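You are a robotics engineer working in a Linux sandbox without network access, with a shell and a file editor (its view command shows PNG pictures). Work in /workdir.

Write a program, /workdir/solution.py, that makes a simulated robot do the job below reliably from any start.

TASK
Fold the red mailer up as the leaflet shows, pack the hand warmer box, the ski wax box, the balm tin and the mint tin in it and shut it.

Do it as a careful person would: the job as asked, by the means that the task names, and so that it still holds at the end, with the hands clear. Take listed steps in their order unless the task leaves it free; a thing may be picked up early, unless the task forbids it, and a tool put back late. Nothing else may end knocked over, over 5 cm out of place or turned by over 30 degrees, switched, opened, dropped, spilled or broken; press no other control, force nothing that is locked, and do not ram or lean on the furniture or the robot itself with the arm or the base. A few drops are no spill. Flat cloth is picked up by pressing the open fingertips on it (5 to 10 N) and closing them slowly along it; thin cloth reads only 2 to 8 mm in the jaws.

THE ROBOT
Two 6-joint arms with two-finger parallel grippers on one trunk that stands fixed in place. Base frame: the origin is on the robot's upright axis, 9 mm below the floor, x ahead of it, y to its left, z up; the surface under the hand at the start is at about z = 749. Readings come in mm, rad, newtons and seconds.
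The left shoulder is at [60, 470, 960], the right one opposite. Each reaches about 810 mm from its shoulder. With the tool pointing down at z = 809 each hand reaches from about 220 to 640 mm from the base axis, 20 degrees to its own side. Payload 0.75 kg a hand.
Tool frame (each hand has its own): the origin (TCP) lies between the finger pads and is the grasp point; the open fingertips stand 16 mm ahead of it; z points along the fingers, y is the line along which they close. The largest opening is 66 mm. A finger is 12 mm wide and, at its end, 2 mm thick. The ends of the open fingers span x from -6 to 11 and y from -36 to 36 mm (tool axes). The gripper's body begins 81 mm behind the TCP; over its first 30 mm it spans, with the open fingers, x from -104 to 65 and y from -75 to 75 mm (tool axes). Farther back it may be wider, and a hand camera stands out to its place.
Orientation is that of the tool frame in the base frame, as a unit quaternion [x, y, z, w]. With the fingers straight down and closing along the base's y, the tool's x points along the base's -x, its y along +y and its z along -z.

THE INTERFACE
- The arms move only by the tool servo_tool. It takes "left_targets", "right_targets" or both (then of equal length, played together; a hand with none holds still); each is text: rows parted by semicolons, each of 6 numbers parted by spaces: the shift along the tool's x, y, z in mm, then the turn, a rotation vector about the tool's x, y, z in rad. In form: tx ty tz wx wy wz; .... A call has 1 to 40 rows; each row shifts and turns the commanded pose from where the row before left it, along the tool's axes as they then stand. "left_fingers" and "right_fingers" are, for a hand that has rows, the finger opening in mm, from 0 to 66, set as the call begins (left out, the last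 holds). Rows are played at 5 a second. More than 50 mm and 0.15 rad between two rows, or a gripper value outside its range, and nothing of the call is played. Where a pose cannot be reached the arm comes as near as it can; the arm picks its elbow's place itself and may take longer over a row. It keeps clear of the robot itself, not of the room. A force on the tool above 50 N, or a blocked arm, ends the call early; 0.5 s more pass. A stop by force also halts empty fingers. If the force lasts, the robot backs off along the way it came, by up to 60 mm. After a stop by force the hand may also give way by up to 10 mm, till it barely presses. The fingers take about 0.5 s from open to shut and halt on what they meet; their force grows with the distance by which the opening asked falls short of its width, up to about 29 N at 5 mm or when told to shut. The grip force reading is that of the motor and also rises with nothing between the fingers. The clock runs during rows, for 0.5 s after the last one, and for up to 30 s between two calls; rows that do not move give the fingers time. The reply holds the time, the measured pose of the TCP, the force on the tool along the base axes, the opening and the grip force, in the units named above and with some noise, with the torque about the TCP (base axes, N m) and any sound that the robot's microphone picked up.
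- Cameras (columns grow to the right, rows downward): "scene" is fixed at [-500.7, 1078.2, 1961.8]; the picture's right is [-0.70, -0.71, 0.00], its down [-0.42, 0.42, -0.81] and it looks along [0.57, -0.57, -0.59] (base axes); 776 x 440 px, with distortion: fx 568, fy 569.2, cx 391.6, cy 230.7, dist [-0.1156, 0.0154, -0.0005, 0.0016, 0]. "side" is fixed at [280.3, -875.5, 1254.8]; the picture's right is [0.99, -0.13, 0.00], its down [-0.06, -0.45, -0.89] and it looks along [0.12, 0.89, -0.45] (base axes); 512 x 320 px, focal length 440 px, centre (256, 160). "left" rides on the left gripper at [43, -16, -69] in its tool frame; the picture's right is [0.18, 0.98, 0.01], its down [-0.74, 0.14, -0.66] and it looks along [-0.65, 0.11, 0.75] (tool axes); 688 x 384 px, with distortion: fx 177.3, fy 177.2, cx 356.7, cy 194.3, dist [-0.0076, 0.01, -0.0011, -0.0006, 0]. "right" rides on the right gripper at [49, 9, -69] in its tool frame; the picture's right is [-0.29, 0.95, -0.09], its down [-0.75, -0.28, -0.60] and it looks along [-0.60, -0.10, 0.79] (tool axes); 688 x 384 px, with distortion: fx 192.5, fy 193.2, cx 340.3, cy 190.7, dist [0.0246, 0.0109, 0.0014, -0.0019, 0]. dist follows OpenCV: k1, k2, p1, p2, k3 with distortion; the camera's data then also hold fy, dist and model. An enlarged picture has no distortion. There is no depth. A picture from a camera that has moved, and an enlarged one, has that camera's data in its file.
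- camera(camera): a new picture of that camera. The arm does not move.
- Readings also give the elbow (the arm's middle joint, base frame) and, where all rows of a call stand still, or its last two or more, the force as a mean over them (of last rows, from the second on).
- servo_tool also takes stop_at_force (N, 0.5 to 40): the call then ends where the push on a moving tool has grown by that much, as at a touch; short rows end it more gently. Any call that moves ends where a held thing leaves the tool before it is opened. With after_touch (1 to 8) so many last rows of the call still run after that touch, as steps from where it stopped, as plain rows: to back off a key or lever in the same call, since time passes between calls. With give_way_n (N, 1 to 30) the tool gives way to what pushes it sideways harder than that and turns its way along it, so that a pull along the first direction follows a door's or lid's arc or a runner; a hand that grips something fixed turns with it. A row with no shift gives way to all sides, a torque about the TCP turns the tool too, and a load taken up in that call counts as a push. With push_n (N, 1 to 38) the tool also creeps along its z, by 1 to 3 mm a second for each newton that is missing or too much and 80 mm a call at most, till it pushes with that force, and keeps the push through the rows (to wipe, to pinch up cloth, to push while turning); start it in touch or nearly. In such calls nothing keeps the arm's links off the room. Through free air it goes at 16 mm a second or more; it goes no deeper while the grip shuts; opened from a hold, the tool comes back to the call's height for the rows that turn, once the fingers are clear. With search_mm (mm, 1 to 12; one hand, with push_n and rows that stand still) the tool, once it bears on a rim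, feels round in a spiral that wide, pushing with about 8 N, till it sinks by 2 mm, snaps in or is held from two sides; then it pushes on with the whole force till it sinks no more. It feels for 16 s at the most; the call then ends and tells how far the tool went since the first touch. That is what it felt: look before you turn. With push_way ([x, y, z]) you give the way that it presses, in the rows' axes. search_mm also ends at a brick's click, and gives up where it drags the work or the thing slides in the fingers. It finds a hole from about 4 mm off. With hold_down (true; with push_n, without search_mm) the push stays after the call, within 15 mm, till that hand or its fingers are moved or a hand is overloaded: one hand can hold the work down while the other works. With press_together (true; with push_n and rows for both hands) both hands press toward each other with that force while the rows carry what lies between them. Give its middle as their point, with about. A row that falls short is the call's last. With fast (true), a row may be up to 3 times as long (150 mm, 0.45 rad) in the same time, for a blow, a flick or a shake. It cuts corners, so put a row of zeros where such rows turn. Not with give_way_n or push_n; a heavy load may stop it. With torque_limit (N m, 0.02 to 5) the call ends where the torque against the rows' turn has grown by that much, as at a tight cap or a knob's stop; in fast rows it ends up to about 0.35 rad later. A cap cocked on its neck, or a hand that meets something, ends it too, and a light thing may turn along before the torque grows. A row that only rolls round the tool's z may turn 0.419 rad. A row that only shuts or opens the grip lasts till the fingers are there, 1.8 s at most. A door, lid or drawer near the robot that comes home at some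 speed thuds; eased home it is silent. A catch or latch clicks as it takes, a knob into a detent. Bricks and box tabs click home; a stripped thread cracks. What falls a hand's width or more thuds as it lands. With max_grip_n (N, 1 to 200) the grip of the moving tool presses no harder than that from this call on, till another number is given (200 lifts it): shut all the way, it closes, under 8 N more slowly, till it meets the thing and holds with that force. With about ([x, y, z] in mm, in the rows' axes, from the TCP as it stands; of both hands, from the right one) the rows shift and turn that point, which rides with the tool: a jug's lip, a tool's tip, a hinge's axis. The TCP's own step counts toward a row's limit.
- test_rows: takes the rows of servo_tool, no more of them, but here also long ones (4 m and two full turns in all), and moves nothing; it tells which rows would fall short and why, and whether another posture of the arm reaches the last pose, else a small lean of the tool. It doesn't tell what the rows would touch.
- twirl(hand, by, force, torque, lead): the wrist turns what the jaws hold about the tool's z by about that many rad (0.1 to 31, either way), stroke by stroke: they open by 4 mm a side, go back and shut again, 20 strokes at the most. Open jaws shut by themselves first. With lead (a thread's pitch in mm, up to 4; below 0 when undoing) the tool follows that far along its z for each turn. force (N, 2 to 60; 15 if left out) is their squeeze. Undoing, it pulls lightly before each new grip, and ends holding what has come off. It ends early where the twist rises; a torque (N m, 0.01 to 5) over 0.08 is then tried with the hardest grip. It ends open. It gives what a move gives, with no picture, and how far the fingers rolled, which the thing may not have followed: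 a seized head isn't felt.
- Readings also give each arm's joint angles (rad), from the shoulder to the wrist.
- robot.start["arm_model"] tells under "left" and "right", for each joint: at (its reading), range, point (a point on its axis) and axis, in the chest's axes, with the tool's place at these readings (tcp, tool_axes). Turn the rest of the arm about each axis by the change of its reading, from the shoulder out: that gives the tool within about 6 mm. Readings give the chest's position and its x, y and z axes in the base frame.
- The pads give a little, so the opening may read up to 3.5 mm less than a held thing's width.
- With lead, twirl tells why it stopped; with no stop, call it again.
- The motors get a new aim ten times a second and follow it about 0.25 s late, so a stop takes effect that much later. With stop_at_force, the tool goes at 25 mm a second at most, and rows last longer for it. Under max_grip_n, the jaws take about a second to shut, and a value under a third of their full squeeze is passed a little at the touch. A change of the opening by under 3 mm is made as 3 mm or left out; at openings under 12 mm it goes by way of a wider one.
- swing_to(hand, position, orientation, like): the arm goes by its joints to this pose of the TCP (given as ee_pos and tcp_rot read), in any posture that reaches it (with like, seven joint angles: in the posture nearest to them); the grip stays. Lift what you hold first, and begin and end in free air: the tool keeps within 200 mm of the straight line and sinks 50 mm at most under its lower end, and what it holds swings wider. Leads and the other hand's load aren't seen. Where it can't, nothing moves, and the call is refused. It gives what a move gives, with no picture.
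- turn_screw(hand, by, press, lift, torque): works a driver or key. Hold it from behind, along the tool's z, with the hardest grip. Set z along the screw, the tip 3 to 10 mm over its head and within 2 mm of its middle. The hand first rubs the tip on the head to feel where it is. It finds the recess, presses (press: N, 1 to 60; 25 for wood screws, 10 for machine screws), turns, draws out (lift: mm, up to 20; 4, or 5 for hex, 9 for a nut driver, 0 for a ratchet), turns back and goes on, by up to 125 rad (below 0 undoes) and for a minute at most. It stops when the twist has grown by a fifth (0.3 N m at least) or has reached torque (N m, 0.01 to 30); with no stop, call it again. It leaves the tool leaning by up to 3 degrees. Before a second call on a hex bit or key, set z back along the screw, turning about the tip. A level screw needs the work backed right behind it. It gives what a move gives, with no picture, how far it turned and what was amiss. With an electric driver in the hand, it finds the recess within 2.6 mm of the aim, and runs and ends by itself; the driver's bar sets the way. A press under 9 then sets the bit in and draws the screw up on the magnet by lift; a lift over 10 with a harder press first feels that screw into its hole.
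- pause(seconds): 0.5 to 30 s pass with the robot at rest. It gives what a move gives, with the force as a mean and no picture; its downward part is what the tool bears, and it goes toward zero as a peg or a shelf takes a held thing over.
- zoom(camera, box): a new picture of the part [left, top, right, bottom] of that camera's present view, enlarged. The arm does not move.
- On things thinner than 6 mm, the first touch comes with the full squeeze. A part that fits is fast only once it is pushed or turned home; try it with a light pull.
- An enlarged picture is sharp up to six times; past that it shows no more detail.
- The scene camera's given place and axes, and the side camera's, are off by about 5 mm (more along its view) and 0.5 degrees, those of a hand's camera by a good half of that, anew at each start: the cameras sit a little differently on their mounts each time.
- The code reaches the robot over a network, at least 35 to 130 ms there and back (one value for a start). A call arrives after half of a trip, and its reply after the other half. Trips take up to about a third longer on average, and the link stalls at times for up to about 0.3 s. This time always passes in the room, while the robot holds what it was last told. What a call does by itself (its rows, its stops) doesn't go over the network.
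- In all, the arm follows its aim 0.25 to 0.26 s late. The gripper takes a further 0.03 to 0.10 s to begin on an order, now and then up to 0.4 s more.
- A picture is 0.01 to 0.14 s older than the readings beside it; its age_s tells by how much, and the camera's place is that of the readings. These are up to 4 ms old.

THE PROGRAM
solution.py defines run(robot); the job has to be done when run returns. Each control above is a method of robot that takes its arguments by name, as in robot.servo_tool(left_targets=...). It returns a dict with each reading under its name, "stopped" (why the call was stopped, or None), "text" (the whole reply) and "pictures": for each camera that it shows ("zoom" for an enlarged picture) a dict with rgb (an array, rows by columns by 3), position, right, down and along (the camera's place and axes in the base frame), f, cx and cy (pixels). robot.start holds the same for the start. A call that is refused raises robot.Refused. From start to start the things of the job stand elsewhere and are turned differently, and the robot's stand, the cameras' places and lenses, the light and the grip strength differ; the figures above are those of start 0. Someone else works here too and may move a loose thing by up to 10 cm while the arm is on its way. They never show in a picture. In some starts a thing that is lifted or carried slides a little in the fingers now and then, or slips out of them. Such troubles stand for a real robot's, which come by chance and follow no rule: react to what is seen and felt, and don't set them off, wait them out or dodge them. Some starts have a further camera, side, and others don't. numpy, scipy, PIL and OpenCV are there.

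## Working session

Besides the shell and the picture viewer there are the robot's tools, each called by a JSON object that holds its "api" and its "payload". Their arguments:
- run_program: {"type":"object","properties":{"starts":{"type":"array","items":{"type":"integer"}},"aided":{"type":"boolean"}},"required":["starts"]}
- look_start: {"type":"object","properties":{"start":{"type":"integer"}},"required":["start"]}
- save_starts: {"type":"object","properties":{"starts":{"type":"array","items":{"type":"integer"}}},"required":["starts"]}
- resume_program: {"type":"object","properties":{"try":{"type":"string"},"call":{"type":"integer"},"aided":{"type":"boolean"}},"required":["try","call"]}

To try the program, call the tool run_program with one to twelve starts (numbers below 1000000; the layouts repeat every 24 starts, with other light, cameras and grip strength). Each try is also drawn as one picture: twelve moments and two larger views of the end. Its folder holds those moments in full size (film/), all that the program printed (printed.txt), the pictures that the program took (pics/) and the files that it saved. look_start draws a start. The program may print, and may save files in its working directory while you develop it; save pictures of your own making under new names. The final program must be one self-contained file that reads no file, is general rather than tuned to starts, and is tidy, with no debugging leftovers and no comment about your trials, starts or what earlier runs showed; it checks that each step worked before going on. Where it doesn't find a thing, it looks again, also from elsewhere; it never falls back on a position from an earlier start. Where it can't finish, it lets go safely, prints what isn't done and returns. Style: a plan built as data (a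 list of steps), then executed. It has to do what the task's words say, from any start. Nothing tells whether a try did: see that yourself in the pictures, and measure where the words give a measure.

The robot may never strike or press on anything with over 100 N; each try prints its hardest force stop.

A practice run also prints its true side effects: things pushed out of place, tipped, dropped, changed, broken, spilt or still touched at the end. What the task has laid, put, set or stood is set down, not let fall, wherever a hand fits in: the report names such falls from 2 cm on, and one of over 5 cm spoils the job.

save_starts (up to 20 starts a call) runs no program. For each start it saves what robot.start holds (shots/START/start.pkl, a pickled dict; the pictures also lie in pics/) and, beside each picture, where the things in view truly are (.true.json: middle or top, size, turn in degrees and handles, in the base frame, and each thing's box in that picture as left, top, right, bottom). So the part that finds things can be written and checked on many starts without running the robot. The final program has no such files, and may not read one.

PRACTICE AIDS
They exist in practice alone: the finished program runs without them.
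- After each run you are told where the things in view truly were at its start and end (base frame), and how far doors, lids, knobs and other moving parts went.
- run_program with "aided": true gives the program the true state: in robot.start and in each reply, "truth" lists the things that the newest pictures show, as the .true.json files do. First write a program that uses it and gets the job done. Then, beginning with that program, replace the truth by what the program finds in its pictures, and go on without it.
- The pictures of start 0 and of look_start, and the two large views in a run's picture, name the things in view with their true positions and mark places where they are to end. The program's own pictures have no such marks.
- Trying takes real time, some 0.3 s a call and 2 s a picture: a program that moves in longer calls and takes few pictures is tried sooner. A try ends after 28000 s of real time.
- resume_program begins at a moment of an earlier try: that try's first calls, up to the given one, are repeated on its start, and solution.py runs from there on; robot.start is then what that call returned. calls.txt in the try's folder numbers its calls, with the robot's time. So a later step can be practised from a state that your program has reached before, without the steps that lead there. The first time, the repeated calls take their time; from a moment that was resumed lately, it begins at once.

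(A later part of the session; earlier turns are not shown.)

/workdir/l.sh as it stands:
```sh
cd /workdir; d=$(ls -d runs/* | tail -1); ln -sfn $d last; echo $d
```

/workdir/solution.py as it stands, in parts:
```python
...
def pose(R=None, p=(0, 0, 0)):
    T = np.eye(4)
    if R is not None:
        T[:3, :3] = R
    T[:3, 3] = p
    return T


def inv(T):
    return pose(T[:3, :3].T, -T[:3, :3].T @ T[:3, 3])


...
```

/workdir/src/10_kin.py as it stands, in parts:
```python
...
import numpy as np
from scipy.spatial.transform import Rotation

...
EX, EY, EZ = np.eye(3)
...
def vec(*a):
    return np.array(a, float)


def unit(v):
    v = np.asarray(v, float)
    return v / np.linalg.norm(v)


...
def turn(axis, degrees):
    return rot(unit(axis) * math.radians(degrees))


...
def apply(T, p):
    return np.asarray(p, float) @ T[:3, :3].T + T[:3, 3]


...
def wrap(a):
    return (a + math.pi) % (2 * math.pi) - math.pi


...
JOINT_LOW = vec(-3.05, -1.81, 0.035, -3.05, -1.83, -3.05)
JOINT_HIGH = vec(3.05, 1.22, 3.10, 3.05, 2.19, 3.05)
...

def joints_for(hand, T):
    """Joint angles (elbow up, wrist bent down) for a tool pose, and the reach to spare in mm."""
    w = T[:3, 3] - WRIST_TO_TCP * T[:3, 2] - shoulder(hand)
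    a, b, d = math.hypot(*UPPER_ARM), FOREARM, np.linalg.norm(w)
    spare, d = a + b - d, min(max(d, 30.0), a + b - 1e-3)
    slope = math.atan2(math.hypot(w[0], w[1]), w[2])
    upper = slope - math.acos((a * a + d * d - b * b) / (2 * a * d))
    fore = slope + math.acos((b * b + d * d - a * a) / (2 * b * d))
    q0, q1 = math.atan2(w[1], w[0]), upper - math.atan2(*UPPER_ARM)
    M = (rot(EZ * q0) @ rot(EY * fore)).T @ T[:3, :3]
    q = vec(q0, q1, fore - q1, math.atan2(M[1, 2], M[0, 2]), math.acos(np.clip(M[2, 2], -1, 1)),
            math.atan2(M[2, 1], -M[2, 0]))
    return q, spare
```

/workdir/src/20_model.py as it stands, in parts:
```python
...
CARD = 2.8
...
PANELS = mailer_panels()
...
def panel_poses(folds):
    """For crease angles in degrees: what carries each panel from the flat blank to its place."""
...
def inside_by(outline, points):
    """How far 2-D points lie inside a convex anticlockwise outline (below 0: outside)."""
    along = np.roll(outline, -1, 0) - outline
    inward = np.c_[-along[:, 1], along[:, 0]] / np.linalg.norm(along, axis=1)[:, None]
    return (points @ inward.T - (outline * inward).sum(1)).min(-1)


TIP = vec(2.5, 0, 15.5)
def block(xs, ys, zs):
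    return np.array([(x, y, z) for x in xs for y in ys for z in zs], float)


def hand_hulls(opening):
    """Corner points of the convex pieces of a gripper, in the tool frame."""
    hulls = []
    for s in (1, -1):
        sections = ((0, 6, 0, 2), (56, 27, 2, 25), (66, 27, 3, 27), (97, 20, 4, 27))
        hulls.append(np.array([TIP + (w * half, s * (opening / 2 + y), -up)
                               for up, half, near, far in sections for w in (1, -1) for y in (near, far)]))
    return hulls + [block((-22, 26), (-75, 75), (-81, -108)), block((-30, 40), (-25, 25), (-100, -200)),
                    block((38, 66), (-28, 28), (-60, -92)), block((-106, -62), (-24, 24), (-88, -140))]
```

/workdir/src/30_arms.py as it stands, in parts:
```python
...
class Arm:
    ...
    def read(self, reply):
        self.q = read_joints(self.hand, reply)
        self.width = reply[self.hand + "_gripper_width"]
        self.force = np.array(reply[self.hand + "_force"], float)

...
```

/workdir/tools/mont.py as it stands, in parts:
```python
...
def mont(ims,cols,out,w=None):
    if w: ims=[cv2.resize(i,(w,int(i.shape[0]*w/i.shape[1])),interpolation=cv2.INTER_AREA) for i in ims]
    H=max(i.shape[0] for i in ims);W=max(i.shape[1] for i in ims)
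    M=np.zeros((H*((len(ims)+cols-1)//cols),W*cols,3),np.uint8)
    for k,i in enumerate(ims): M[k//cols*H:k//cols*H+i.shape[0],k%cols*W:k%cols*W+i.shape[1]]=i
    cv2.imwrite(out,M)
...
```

{"api": "resume_program", "payload": {"try": "021_start14", "call": 118, "aided": true}}

```text
start 14: the program ran to its end; ended at 390 s after 17 calls; force stops 0; side effects: none; picture: runs/025_start14/film.png
truly, at the start (base frame, mm): red mailer middle [357.0, 6.0, 735.0], turned -93.0 degrees; hand warmer box middle [453.0, -316.0, 741.0], turned -24.0 degrees; red mailer inside top [361.0, 6.0, 736.0], turned -93.0 degrees; ski wax box middle [340.0, -300.0, 742.0], turned 87.0 degrees; balm tin middle [326.0, 293.0, 742.0], turned -116.0 degrees; mint tin middle [445.0, 304.0, 742.0], turned -64.0 degrees; red mailer left wall top middle [364.0, 161.0, 735.0], turned to -0.0 degrees (shut 90.0, open 0.0); red mailer left outer wall middle [363.0, 128.0, 735.0], turned to -0.0 degrees (shut 90.0, open 0.0); red mailer left inner wall middle [366.0, 192.0, 735.0], turned to -0.0 degrees (shut 90.0, open 0.0); red mailer left back ear middle [441.0, 115.0, 735.0], turned to 0.0 degrees (shut 90.0, open 0.0); red mailer left front ear middle [283.0, 122.0, 735.0], turned to -0.0 degrees (shut 90.0, open 0.0); red mailer left lid wing middle [521.0, 102.0, 735.0], turned to 0.0 degrees (shut 90.0, open 0.0); red mailer back wall middle [438.0, 2.0, 735.0], turned to -0.0 degrees (shut 90.0, open 0.0); red mailer front wall middle [277.0, 10.0, 735.0], turned to 0.0 degrees (shut 90.0, open 0.0); red mailer lid middle [516.0, -1.0, 735.0], turned to -0.0 degrees (shut 90.0, open 0.0); red mailer right front ear middle [273.0, -103.0, 735.0], turned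 to -0.0 degrees (shut 90.0, open 0.0)
truly, at the end (base frame, mm): red mailer middle [353.0, -23.0, 735.0], turned -85.0 degrees; hand warmer box middle [453.0, -316.0, 741.0], turned -24.0 degrees; red mailer inside top [357.0, -23.0, 736.0], turned -85.0 degrees; ski wax box middle [340.0, -300.0, 742.0], turned 87.0 degrees; balm tin middle [326.0, 293.0, 742.0], turned -116.0 degrees; mint tin middle [445.0, 304.0, 742.0], turned -64.0 degrees; red mailer front wall middle [296.0, -29.0, 763.0], turned to 78.0 degrees (shut 90.0, open 0.0); red mailer right front ear middle [306.0, -140.0, 762.0], turned to -1.4 degrees (shut 90.0, open 0.0); red mailer right outer wall middle [364.0, -145.0, 735.0], turned to -0.0 degrees (shut 90.0, open 0.0); red mailer right wall top middle [367.0, -178.0, 735.0], turned to -0.0 degrees (shut 90.0, open 0.0); red mailer back wall middle [434.0, -16.0, 735.0], turned to 0.0 degrees (shut 90.0, open 0.0); red mailer right back ear middle [442.0, -128.0, 735.0], turned to 0.5 degrees (shut 90.0, open 0.0); red mailer right inner wall middle [370.0, -208.0, 740.0], turned to 10.8 degrees (shut 90.0, open 0.0); red mailer left front ear middle [286.0, 83.0, 762.0], turned to -1.4 degrees (shut 90.0, open 0.0); red mailer left outer wall middle [342.0, 99.0, 735.0], turned to 0.0 degrees (shut 90.0, open 0.0); red mailer left back ear middle [422.0, 96.0, 735.0], turned to 0.8 degrees (shut 90.0, open 0.0)
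truly, parts that move: red mailer left wall top turns from 90 (shut) to 0 (open) degrees: -0 at the start, -0 to -0 on the way, -0 at the end; red mailer left outer wall turns from 90 (shut) to 0 (open) degrees: -0 at the start, -0 to -0 on the way, 0 at the end; red mailer left inner wall turns from 90 (shut) to 0 (open) degrees: -0 at the start, -0 to -0 on the way, -0 at the end; red mailer left back ear turns from 90 (shut) to 0 (open) degrees: 0 at the start, 0 to 0.8 on the way, 0.8 at the end; red mailer left front ear turns from 90 (shut) to 0 (open) degrees: -0 at the start, -1.4 to -0 on the way, -1.4 at the end; red mailer left lid wing turns from 90 (shut) to 0 (open) degrees: 0 at the start, 0 to 0 on the way, 0 at the end; red mailer back wall turns from 90 (shut) to 0 (open) degrees: -0 at the start, -0 to -0 on the way, 0 at the end; red mailer front wall turns from 90 (shut) to 0 (open) degrees: 0 at the start, 0 to 78 on the way, 78 at the end
{'position': [-41.3, 1223.5, 1169.7], 'right': [-0.9194, -0.3933, 0.0], 'down': [-0.0932, 0.2179, -0.9715], 'along': [0.3821, -0.8932, -0.237], 'f': 439.6, 'cx': 256.0, 'cy': 160.0} [321.7 375.  944.6]
```

```bash
cd /workdir && ./l.sh && cat > /tmp/a.py <<'E'
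import pickle,sys
sys.path.insert(0,'/workdir')
from solution import *
from tools.mont import mont
d=pickle.load(open('runs/025_start14/d.pkl','rb'))
ims=[]
for T,w,p in d:
    C=pose(np.array([p['right'],p['down'],p['along']]).T,p['position'])
    im=cv2.resize(p['rgb'][...,::-1],None,fx=1.5,fy=1.5)
    im=(255*(im/255.)**.55).astype(np.uint8)
    ims.append(im);print(p['rgb'].shape,p['f'],w,(inv(C)@T)[:3,3], 'mm/px',(inv(C)@T)[2,3]/p['f']/1.5)
mont(ims,2,'/tmp/m.png',768)
E
python3 /tmp/a.py
```

```text
runs/025_start14
(320, 512, 3) 1082.1 65.5 [ -2.7  93.9 950. ] mm/px 0.5853027661626174
(320, 512, 3) 2320.3 65.5 [ -2.7  93.9 950. ] mm/px 0.27296303204954886
(320, 512, 3) 1082.1 65.5 [  0.   94.7 947.6] mm/px 0.5838176349012887
(320, 512, 3) 2320.3 65.5 [  0.   94.7 947.6] mm/px 0.272270423103342
(320, 512, 3) 1082.1 0.0 [  0.   94.7 947.1] mm/px 0.5834974146146598
(320, 512, 3) 2320.3 0.0 [  0.   94.7 947.1] mm/px 0.2721210844953339
(320, 512, 3) 1082.1 29.9 [  1.   94.9 952. ] mm/px 0.5865022330545101
(320, 512, 3) 2320.3 29.9 [  1.   94.9 952. ] mm/px 0.27352241795814564
```

View /tmp/m.png

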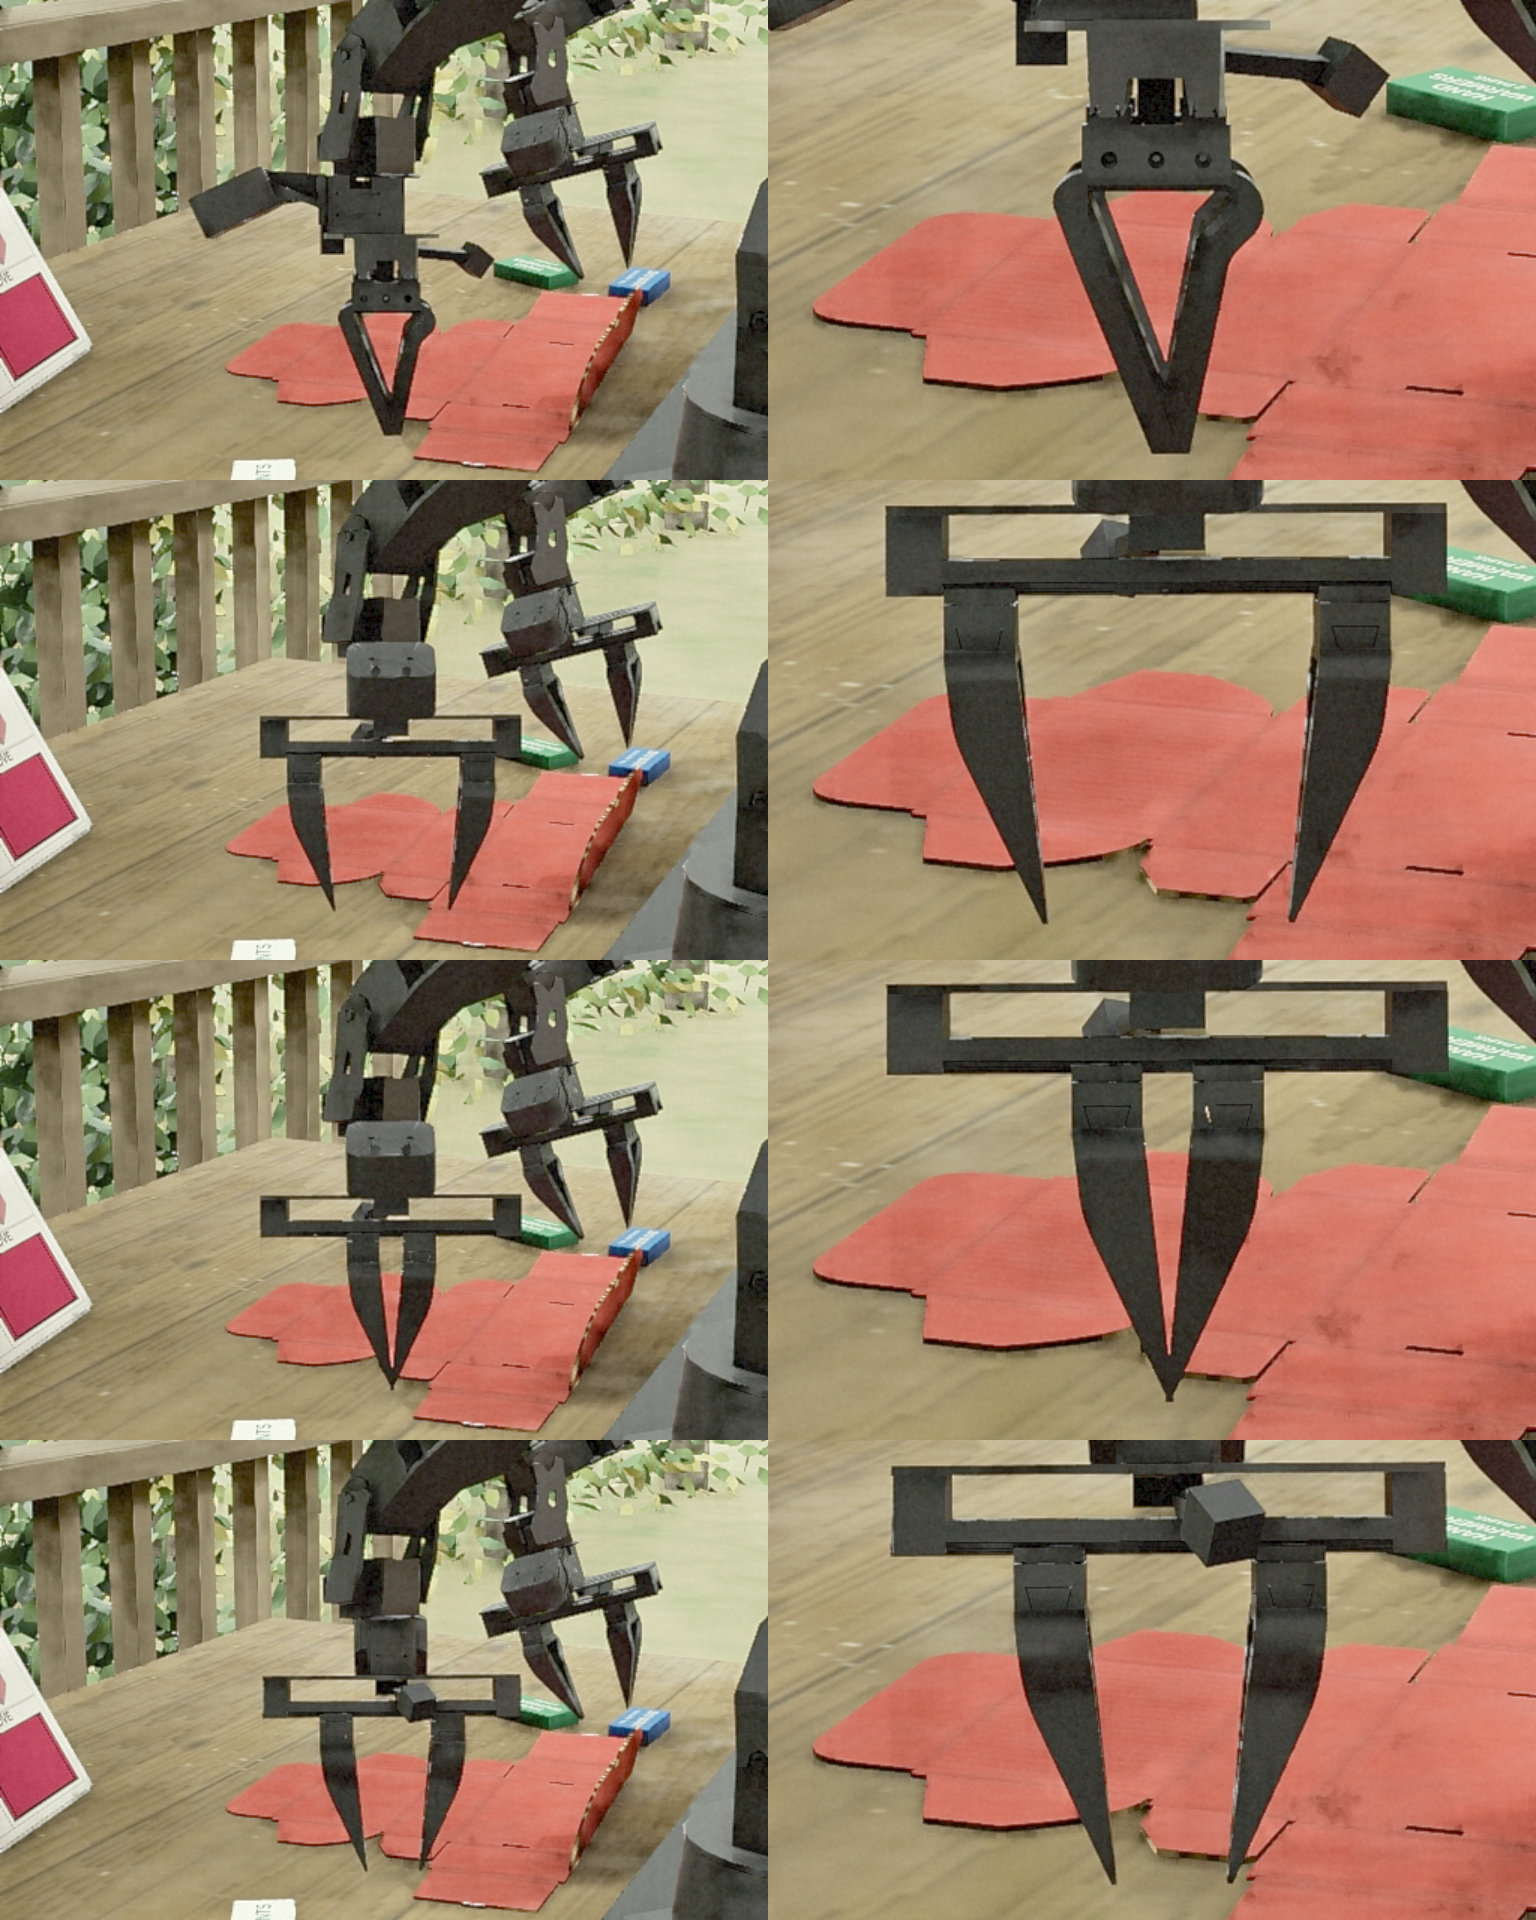

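```bash
cd /workdir
python3 - <<'E'
s=open('src/20_model.py').read()
i=s.index('def hand_hulls')
s=s[:i]+'''def finger_hull(s):
    sections = ((0, -5.6, 5.6, 0, 1.8), (44, -21.5, 16, 4.4, 24.5), (60, -27.5, 22, 6, 27.5), (70, -31, 26, 7, 27.7),
                (91, -22.5, 17.5, 7.3, 27.7))
    return np.array([TIP + (x, s * y, -up) for up, x0, x1, y0, y1 in sections for x in (x0, x1) for y in (y0, y1)])


# The convex pieces of a shut gripper in the tool frame, each with the way that it moves as the jaws open.
HAND = [(ConvexHull(corners), way) for corners, way in (
    (finger_hull(1), 0.5), (finger_hull(-1), -0.5),
    (np.vstack([block((-19, 19), (-75, 75), (-75.5,)), block((-24, 24), (-75, 75), (-102,))]), 0),
    (block((-37, 19), (-22, 22), (-90, -175)), 0), (block((-30, 30), (-30, 30), (-175, -225)), 0),
    (block((19, 66), (-30, 30), (-76, -98)), 0),
    (np.array([(x, y, z) for x, z in ((-116, -122), (-104, -100), (-37, -122), (-37, -138), (-75, -141))
               for y in (-23, 23)], float), 0))]


def hand_hulls(opening):
    return [hull.points + EY * way * opening for hull, way in HAND]


def hand_gap(T, opening, points):
    """How far each point lies outside a gripper at pose T."""
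    points = apply(inv(T), points)
    return np.min([((points - EY * way * opening) @ hull.equations[:, :3].T + hull.equations[:, 3]).max(1)
                   for hull, way in HAND], 0)


def spread(outline, step):
    """Points along the rim of a panel and, more thinly, over its face."""
    rim = [a + (b - a) * s for a, b in zip(outline, np.roll(outline, -1, 0))
           for s in np.arange(0, 1, 1 / math.ceil(np.linalg.norm(b - a) / step))]
    low, high = outline.min(0), outline.max(0)
    face = np.mgrid[low[0]:high[0]:2 * step, low[1]:high[1]:2 * step].reshape(2, -1).T
    points = np.vstack([rim, face[inside_by(outline, face) > 2]])
    return np.c_[points, np.full(len(points), CARD / 2)]


CARD_POINTS = {name: spread(panel[3], 5.0) for name, panel in PANELS.items()}
'''
open('src/20_model.py','w').write(s)
s=open('src/10_kin.py').read()
s=s.replace("from scipy.spatial.transform","from scipy.spatial import ConvexHull\nfrom scipy.spatial.transform")
open('src/10_kin.py','w').write(s)
E
cat > src/25_grips.py <<'E'
# ---------------------------------------------------------------- ways to put the fingers on the card

def tool_at(tip, back, across):
    """The tool pose with its fingertips' middle at tip, its wrist toward back and its y near across."""
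    z = -unit(back)
    x = unit(np.cross(across, z))
    R = np.c_[x, np.cross(z, x), z]
    return pose(R, np.asarray(tip, float) - R @ TIP)


def backed(T, by):
    return T @ pose(p=(0, 0, -by))


def raised(T, by):
    return pose(p=(0, 0, by)) @ T


def pinch_pose(folds, panel, at, toward, face):
    """Fingers on both faces of a panel at a point of the flat blank, the wrist toward an angle in its plane."""
    return panel_poses(folds)[panel] @ tool_at((*at, CARD / 2), turn(EZ, toward) @ EX, face * EZ)


def outside_point(folds, panel, at):
    return apply(panel_poses(folds)[panel], (*at, 0))
E
cat > tools/chk.py <<'E'
import sys,glob
for f in sorted(glob.glob('/workdir/src/*.py')): exec(compile(open(f).read(),f,'exec'))
np.set_printoptions(precision=1,suppress=True,linewidth=200)
def canon(cx=350,cy=0,yaw=-90,z=740): return pose(turn(EZ,yaw),(cx,cy,z))
def check(h,M,path,skip=(),near=14):
    "path: (T in mailer frame, w, folds)"
    o=dict(table=1e9,card=(1e9,''),reach=1e9,lim=(1e9,0),plat=1e9,q4=1e9);qs=[]
    for k,(T,w,f) in enumerate(path):
        H=hand_hulls(w);o['table']=min(o['table'],apply(T,np.vstack([H[0][4:],H[1][4:]]+H[2:]))[:,2].min())
        P=panel_poses(f)
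        for n in PANELS:
            if n in skip: continue
            g=hand_gap(T,w,apply(P[n],CARD_POINTS[n])).min()-1.4
            o['card']=min(o['card'],(round(g,1),n+'@%d'%k))
        q,sp=joints_for(h,M@T);qs.append(q);o['reach']=min(o['reach'],sp)
        m=np.minimum(q-JOINT_LOW,JOINT_HIGH-q);o['lim']=min(o['lim'],(round(math.degrees(m.min())),int(m.argmin())));o['q4']=min(o['q4'],math.degrees(q[4]))
        B=apply(M@T,np.vstack(H));o['plat']=min(o['plat'],np.maximum(B[:,0]-178,B[:,2]-845).min())
    qs=np.degrees(qs);jump=np.abs(np.diff(qs,axis=0)).max() if len(qs)>1 else 0
    return 'tab %.0f card %s %s reach %.0f lim %s q4 %.0f plat %.0f jump %.0f q5 %.0f..%.0f'%(o['table'],*o['card'],o['reach'],o['lim'],o['q4'],o['plat'],jump,qs[0,5],qs[-1,5])
def draw(f,hands,eye=(300,-500,400),size=(420,340),sc=.9,at=(30,20,70)):
    z=-unit(eye);x=unit(np.cross(z,EZ));y=np.cross(z,x);R=np.array([x,y,z])
    im=np.full((size[1],size[0],3),235,np.uint8);zb=np.full(im.shape[:2],1e9);P=panel_poses(f);polys=[]
    for n in PANELS: o=PANELS[n][3];polys.append((apply(P[n],np.c_[o,np.full(len(o),1.4)]),(60,60,230),1))
    for T,w in hands:
        for (hull,way),pts in zip(HAND,hand_hulls(w)):
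            for s in hull.simplices: polys.append((apply(T,pts[s]),(150,130,120),0))
    V,U=np.mgrid[:size[1],:size[0]]
    for p,c,e in polys:
        n=unit(np.cross(p[1]-p[0],p[2]-p[0])+1e-9);q=(p-at)@R.T*sc+(size[0]/2,size[1]/2,0);m=np.zeros(zb.shape,np.uint8);ip=np.round(q[:,:2]).astype(np.int32)
        cv2.fillConvexPoly(m,ip,1)
        if e: cv2.polylines(m,[ip],True,2)
        nn=R@n;d=np.clip(q[0,2]-((U-q[0,0])*nn[0]+(V-q[0,1])*nn[1])/(nn[2]+1e-9),q[:,2].min(),q[:,2].max());k=(m>0)&(d<zb);zb[k]=d[k];im[k]=np.array(c)*(.45+.55*abs(n@unit((.3,-.5,.8))));im[k&(m==2)]=0
    return im
def sheet(ims,cols=4):
    ims=list(ims)+[ims[0]*0]*(-len(ims)%cols);cv2.imwrite('/tmp/m.png',np.vstack([np.hstack(ims[i:i+cols]) for i in range(0,len(ims),cols)]))
def lerp(base,keys,n=6):
    out=[];cur={**base,**keys[0]};out.append(cur)
    for k in keys[1:]:
        out+=[{**cur,**{a:cur.get(a,0)+(b-cur.get(a,0))*u for a,b in k.items()}} for u in np.linspace(0,1,n+1)[1:]];cur=out[-1]
    return out
E
cat > /tmp/a.py <<'E'
exec(open('/workdir/tools/chk.py').read())
E='back ear+'
for cx in (330,):
 for at in ((120,78),(118,84)):
  for psi in (25,35,45,55):
    for face in (1,-1):
        F=lerp({'front':80},[{E:55,'back':0},{E:45,'back':35},{E:0,'back':90},{'back':140}])
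        a=check('right',canon(cx),[(pinch_pose(f,E,at,psi,face),2,f) for f in F],[E])
        F=lerp({'front':80},[{E:0,'back':85},{E:130}],10)
        b=check('right',canon(cx),[(pinch_pose(f,E,at,psi,face),2,f) for f in F],[E])
        print(cx,at,psi,face,a,'|',b)
E
python3 /tmp/a.py
```

```text
330 (120, 78) 25 1 tab -24 card -14.0 inner+@18 reach 97 lim (-2, 5) q4 33 plat 42 jump 347 q5 -1..129 | tab 6 card -12.2 front@9 reach 51 lim (-4, 5) q4 48 plat -3 jump 353 q5 -149..126
330 (120, 78) 25 -1 tab -31 card -14.0 inner+@18 reach 101 lim (-3, 5) q4 33 plat 67 jump 31 q5 178..-51 | tab -23 card -9.0 front@10 reach 50 lim (1, 3) q4 49 plat -9 jump 333 q5 30..-53
330 (120, 78) 35 1 tab -14 card -8.0 inner+@18 reach 62 lim (-4, 5) q4 38 plat 34 jump 344 q5 2..126 | tab 26 card -12.3 front@10 reach 61 lim (1, 5) q4 32 plat 26 jump 345 q5 -138..124
330 (120, 78) 35 -1 tab -17 card -10.9 inner+@18 reach 67 lim (-4, 5) q4 38 plat 41 jump 355 q5 -178..-54 | tab 5 card -0.3 front@10 reach 60 lim (5, 3) q4 33 plat -6 jump 328 q5 41..-55
330 (120, 78) 45 1 tab -5 card 2.3 inner+@18 reach 28 lim (0, 3) q4 30 plat 16 jump 337 q5 7..121 | tab 45 card -0.7 front@9 reach 71 lim (14, 5) q4 15 plat 51 jump 321 q5 -122..121
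330 (120, 78) 45 -1 tab -7 card -0.8 inner+@18 reach 33 lim (-5, 5) q4 31 plat 19 jump 355 q5 -174..-59 | tab 32 card 3.5 front@10 reach 69 lim (14, 3) q4 16 plat -4 jump 308 q5 57..-59
330 (120, 78) 55 1 tab -4 card 2.8 wing+@11 reach -4 lim (-18, 1) q4 17 plat 25 jump 347 q5 20..113 | tab 52 card -3.9 tuck@10 reach 79 lim (20, 1) q4 6 plat 61 jump 126 q5 -101..116
330 (120, 78) 55 -1 tab 1 card -3.7 wing+@12 reach 1 lim (-15, 1) q4 17 plat 27 jump 353 q5 -162..-67 | tab 49 card -3.7 wing+@0 reach 78 lim (19, 1) q4 6 plat 4 jump 218 q5 77..-63
330 (118, 84) 25 1 tab -20 card -14.0 inner+@18 reach 91 lim (-3, 5) q4 34 plat 37 jump 347 q5 -1..129 | tab 12 card -12.2 front@10 reach 53 lim (-3, 5) q4 47 plat 3 jump 352 q5 -148..126
330 (118, 84) 25 -1 tab -27 card -14.0 inner+@18 reach 96 lim (-4, 5) q4 33 plat 62 jump 31 q5 179..-51 | tab -17 card -4.5 front@10 reach 51 lim (1, 3) q4 48 plat -7 jump 333 q5 31..-54
330 (118, 84) 35 1 tab -10 card -3.8 inner+@18 reach 56 lim (-3, 5) q4 39 plat 29 jump 343 q5 3..126 | tab 32 card -10.7 front@10 reach 62 lim (2, 5) q4 31 plat 31 jump 344 q5 -137..124
330 (118, 84) 35 -1 tab -13 card -6.7 inner+@18 reach 61 lim (-3, 5) q4 38 plat 36 jump 355 q5 -178..-54 | tab 11 card -0.3 front@10 reach 61 lim (5, 3) q4 32 plat -3 jump 327 q5 42..-56
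330 (118, 84) 45 1 tab -1 card 7.4 inner+@18 reach 22 lim (-1, 1) q4 30 plat 18 jump 336 q5 8..121 | tab 51 card 3.2 front@10 reach 71 lim (16, 5) q4 14 plat 54 jump 317 q5 -121..121
330 (118, 84) 45 -1 tab -4 card 5.2 inner+@18 reach 27 lim (-4, 5) q4 30 plat 16 jump 355 q5 -173..-59 | tab 38 card 3.5 front@10 reach 70 lim (16, 1) q4 15 plat -1 jump 304 q5 58..-59
330 (118, 84) 55 1 tab -6 card 0.3 wing+@10 reach -10 lim (-18, 1) q4 16 plat 20 jump 346 q5 20..112 | tab 58 card -6.6 tuck@10 reach 79 lim (20, 1) q4 7 plat 64 jump 109 q5 -100..116
330 (118, 84) 55 -1 tab 5 card 0.1 wing+@12 reach -5 lim (-18, 1) q4 17 plat 23 jump 354 q5 -160..-67 | tab 55 card 0.1 wing+@0 reach 78 lim (20, 1) q4 6 plat 7 jump 238 q5 79..-64
```

```bash
cd /workdir && python3 - <<'E'
s=open('src/10_kin.py').read()
s=s.replace('''def joints_for(hand, T):
    """Joint angles (elbow up, wrist bent down) for a tool pose, and the reach to spare in mm."""''','''def joints_for(hand, T, near=None):
    """Joint angles for a tool pose (elbow up; wrist bent down, or as near) and the reach to spare in mm."""''')
s=s.replace('''            math.atan2(M[2, 1], -M[2, 0]))
    return q, spare''','''            math.atan2(M[2, 1], -M[2, 0]))
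    if near is not None:
        flipped = q * vec(1, 1, 1, 1, -1, 1) + vec(0, 0, 0, math.pi, 0, math.pi)
        q = min((near + wrap(a - near) for a in (q, flipped)), key=lambda a: np.abs(a - near).sum())
    return q, spare''')
open('src/10_kin.py','w').write(s)
s=open('tools/chk.py').read()
s=s.replace("joints_for(h,M@T);qs","joints_for(h,M@T,qs[-1] if qs else None);qs")
s=s.replace("        m=np.minimum(q-JOINT_LOW,JOINT_HIGH-q);o['lim']=min(o['lim'],(round(math.degrees(m.min())),int(m.argmin())));o['q4']=min(o['q4'],math.degrees(q[4]))\n","")
i=s.index("    qs=np.degrees");j=s.index('def draw')
s=s[:i]+'''    qs=np.degrees(qs);qs[:,5]-=360*round((qs[:,5].max()+qs[:,5].min())/720)
    return 'tab %.0f card %s %s reach %.0f plat %.0f q1<%.0f q3 %.0f..%.0f q4 %.0f..%.0f q5 %.0f..%.0f'%(o['table'],*o['card'],o['reach'],o['plat'],qs[:,1].max(),*[g(qs[:,j]) for j in (3,4,5) for g in (min,max)])
'''+s[j:]
open('tools/chk.py','w').write(s)
import pickle
d=pickle.load(open('shots/0/start.pkl','rb'))
print([(j['range']) for j in d['arm_model']['right']['joints']] if 'joints' in d['arm_model']['right'] else d['arm_model']['right'])
E
cat > /tmp/a.py <<'E'
exec(open('/workdir/tools/chk.py').read())
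E='back ear+';at=(117,87)
for M in ((330,0,-90),(330,-60,-90),(380,-60,-90),(330,0,-110),(350,-60,-70)):
  for psi in (45,):
    for face in (1,-1):
        F=lerp({'front':80},[{E:55,'back':0},{E:45,'back':35},{E:0,'back':90},{'back':138}])
        a=check('right',canon(*M),[(pinch_pose(f,E,at,psi,face),2,f) for f in F],[E])
        F=lerp({'front':80},[{E:0,'back':85},{E:130}],10)
        b=check('right',canon(*M),[(pinch_pose(f,E,at,psi,face),2,f) for f in F],[E])
        print(M,psi,face,a,'|',b)
F=lerp({'front':80},[{E:55,'back':0},{E:45,'back':35},{E:0,'back':90},{'back':138},{'back':85},{E:60},{E:130}],1)
sheet([draw(f,[(pinch_pose(f,E,at,45,1),2)]) for f in F])
E
python3 /tmp/a.py
```

```text
{'at': [0.70529, 0.11903, 0.0, 1.51285, 0.00052, 1.51861, 0.70215], 'range': [[-3.05433, 3.05433], [-1.81514, 1.22173], [0.0, 0.0], [0.03491, 3.10669], [-3.05433, 3.05433], [-1.8326, 2.19911], [-3.05433, 3.05433]], 'point': [[60.0, -470.0, -48.0], [60.0, -470.0, 0.0], [60.0, -470.0, 0.0], [132.2, -408.6, 290.8], [284.2, -279.2, 278.6], [360.2, -214.5, 272.5], [359.4, -215.0, 167.7]], 'axis': [[0.0, 0.0, 1.0], [-0.6482, 0.7614, 0.0], [0.0, 0.0, 0.0], [-0.6482, 0.7614, 0.0], [0.76, 0.647, -0.0611], [-0.6482, 0.7615, 0.0006], [-0.0072, -0.0053, -1.0]], 'slides': [False, False, False, False, False, False, False], 'tcp': [358.8, -215.5, 72.7], 'tool_axes': [[-1.0, -0.0022, 0.0064], [-0.0022, 1.0, -0.0053], [-0.0064, -0.0053, -1.0]]}
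(330, 0, -90) 45 1 tab 5 card 8.8 wing+@12 reach 19 plat 27 q1<72 q3 42..174 q4 30..100 q5 -237..9 | tab 54 card 5.1 front@9 reach 72 plat 55 q1<53 q3 76..321 q4 13..80 q5 116..240
(330, 0, -90) 45 -1 tab 2 card 8.2 inner+@18 reach 24 plat 25 q1<70 q3 42..173 q4 30..99 q5 -56..188 | tab 41 card 3.5 front@10 reach 70 plat 0 q1<53 q3 77..322 q4 14..80 q5 -63..59
(330, -60, -90) 45 1 tab 5 card 8.8 wing+@12 reach 45 plat 27 q1<64 q3 40..165 q4 35..98 q5 -237..-1 | tab 54 card 5.1 front@9 reach 126 plat 55 q1<44 q3 74..319 q4 17..71 q5 123..233
(330, -60, -90) 45 -1 tab 2 card 8.2 inner+@18 reach 50 plat 25 q1<63 q3 40..164 q4 35..97 q5 -57..179 | tab 41 card 3.5 front@10 reach 126 plat 0 q1<44 q3 75..319 q4 18..71 q5 -56..52
(380, -60, -90) 45 1 tab 5 card 8.8 wing+@12 reach -1 plat 64 q1<86 q3 38..156 q4 35..116 q5 -234..14 | tab 54 card 5.1 front@9 reach 103 plat 84 q1<47 q3 67..317 q4 13..71 q5 117..241
(380, -60, -90) 45 -1 tab 2 card 8.2 inner+@18 reach 4 plat 66 q1<79 q3 38..155 q4 35..112 q5 -54..190 | tab 41 card 3.5 front@10 reach 103 plat 50 q1<48 q3 67..317 q4 14..71 q5 -63..60
(330, 0, -110) 45 1 tab 5 card 8.8 wing+@12 reach 122 plat -16 q1<51 q3 55..219 q4 25..74 q5 -243..-0 | tab 54 card 5.1 front@9 reach 47 plat 21 q1<58 q3 118..330 q4 19..94 q5 124..218
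(330, 0, -110) 45 -1 tab 2 card 8.2 inner+@18 reach 126 plat -15 q1<50 q3 55..218 q4 25..74 q5 -62..179 | tab 41 card 3.5 front@10 reach 45 plat -35 q1<59 q3 120..330 q4 20..95 q5 -55..36
(350, -60, -70) 45 1 tab 5 card 8.8 wing+@12 reach -59 plat 99 q1<85 q3 32..121 q4 44..125 q5 -221..4 | tab 54 card 5.1 front@9 reach 124 plat 81 q1<45 q3 52..308 q4 10..64 q5 113..245
(350, -60, -70) 45 -1 tab 2 card 8.2 inner+@18 reach -55 plat 136 q1<85 q3 32..120 q4 44..125 q5 -41..184 | tab 41 card 3.5 front@10 reach 124 plat 47 q1<46 q3 52..308 q4 11..64 q5 -66..64
```

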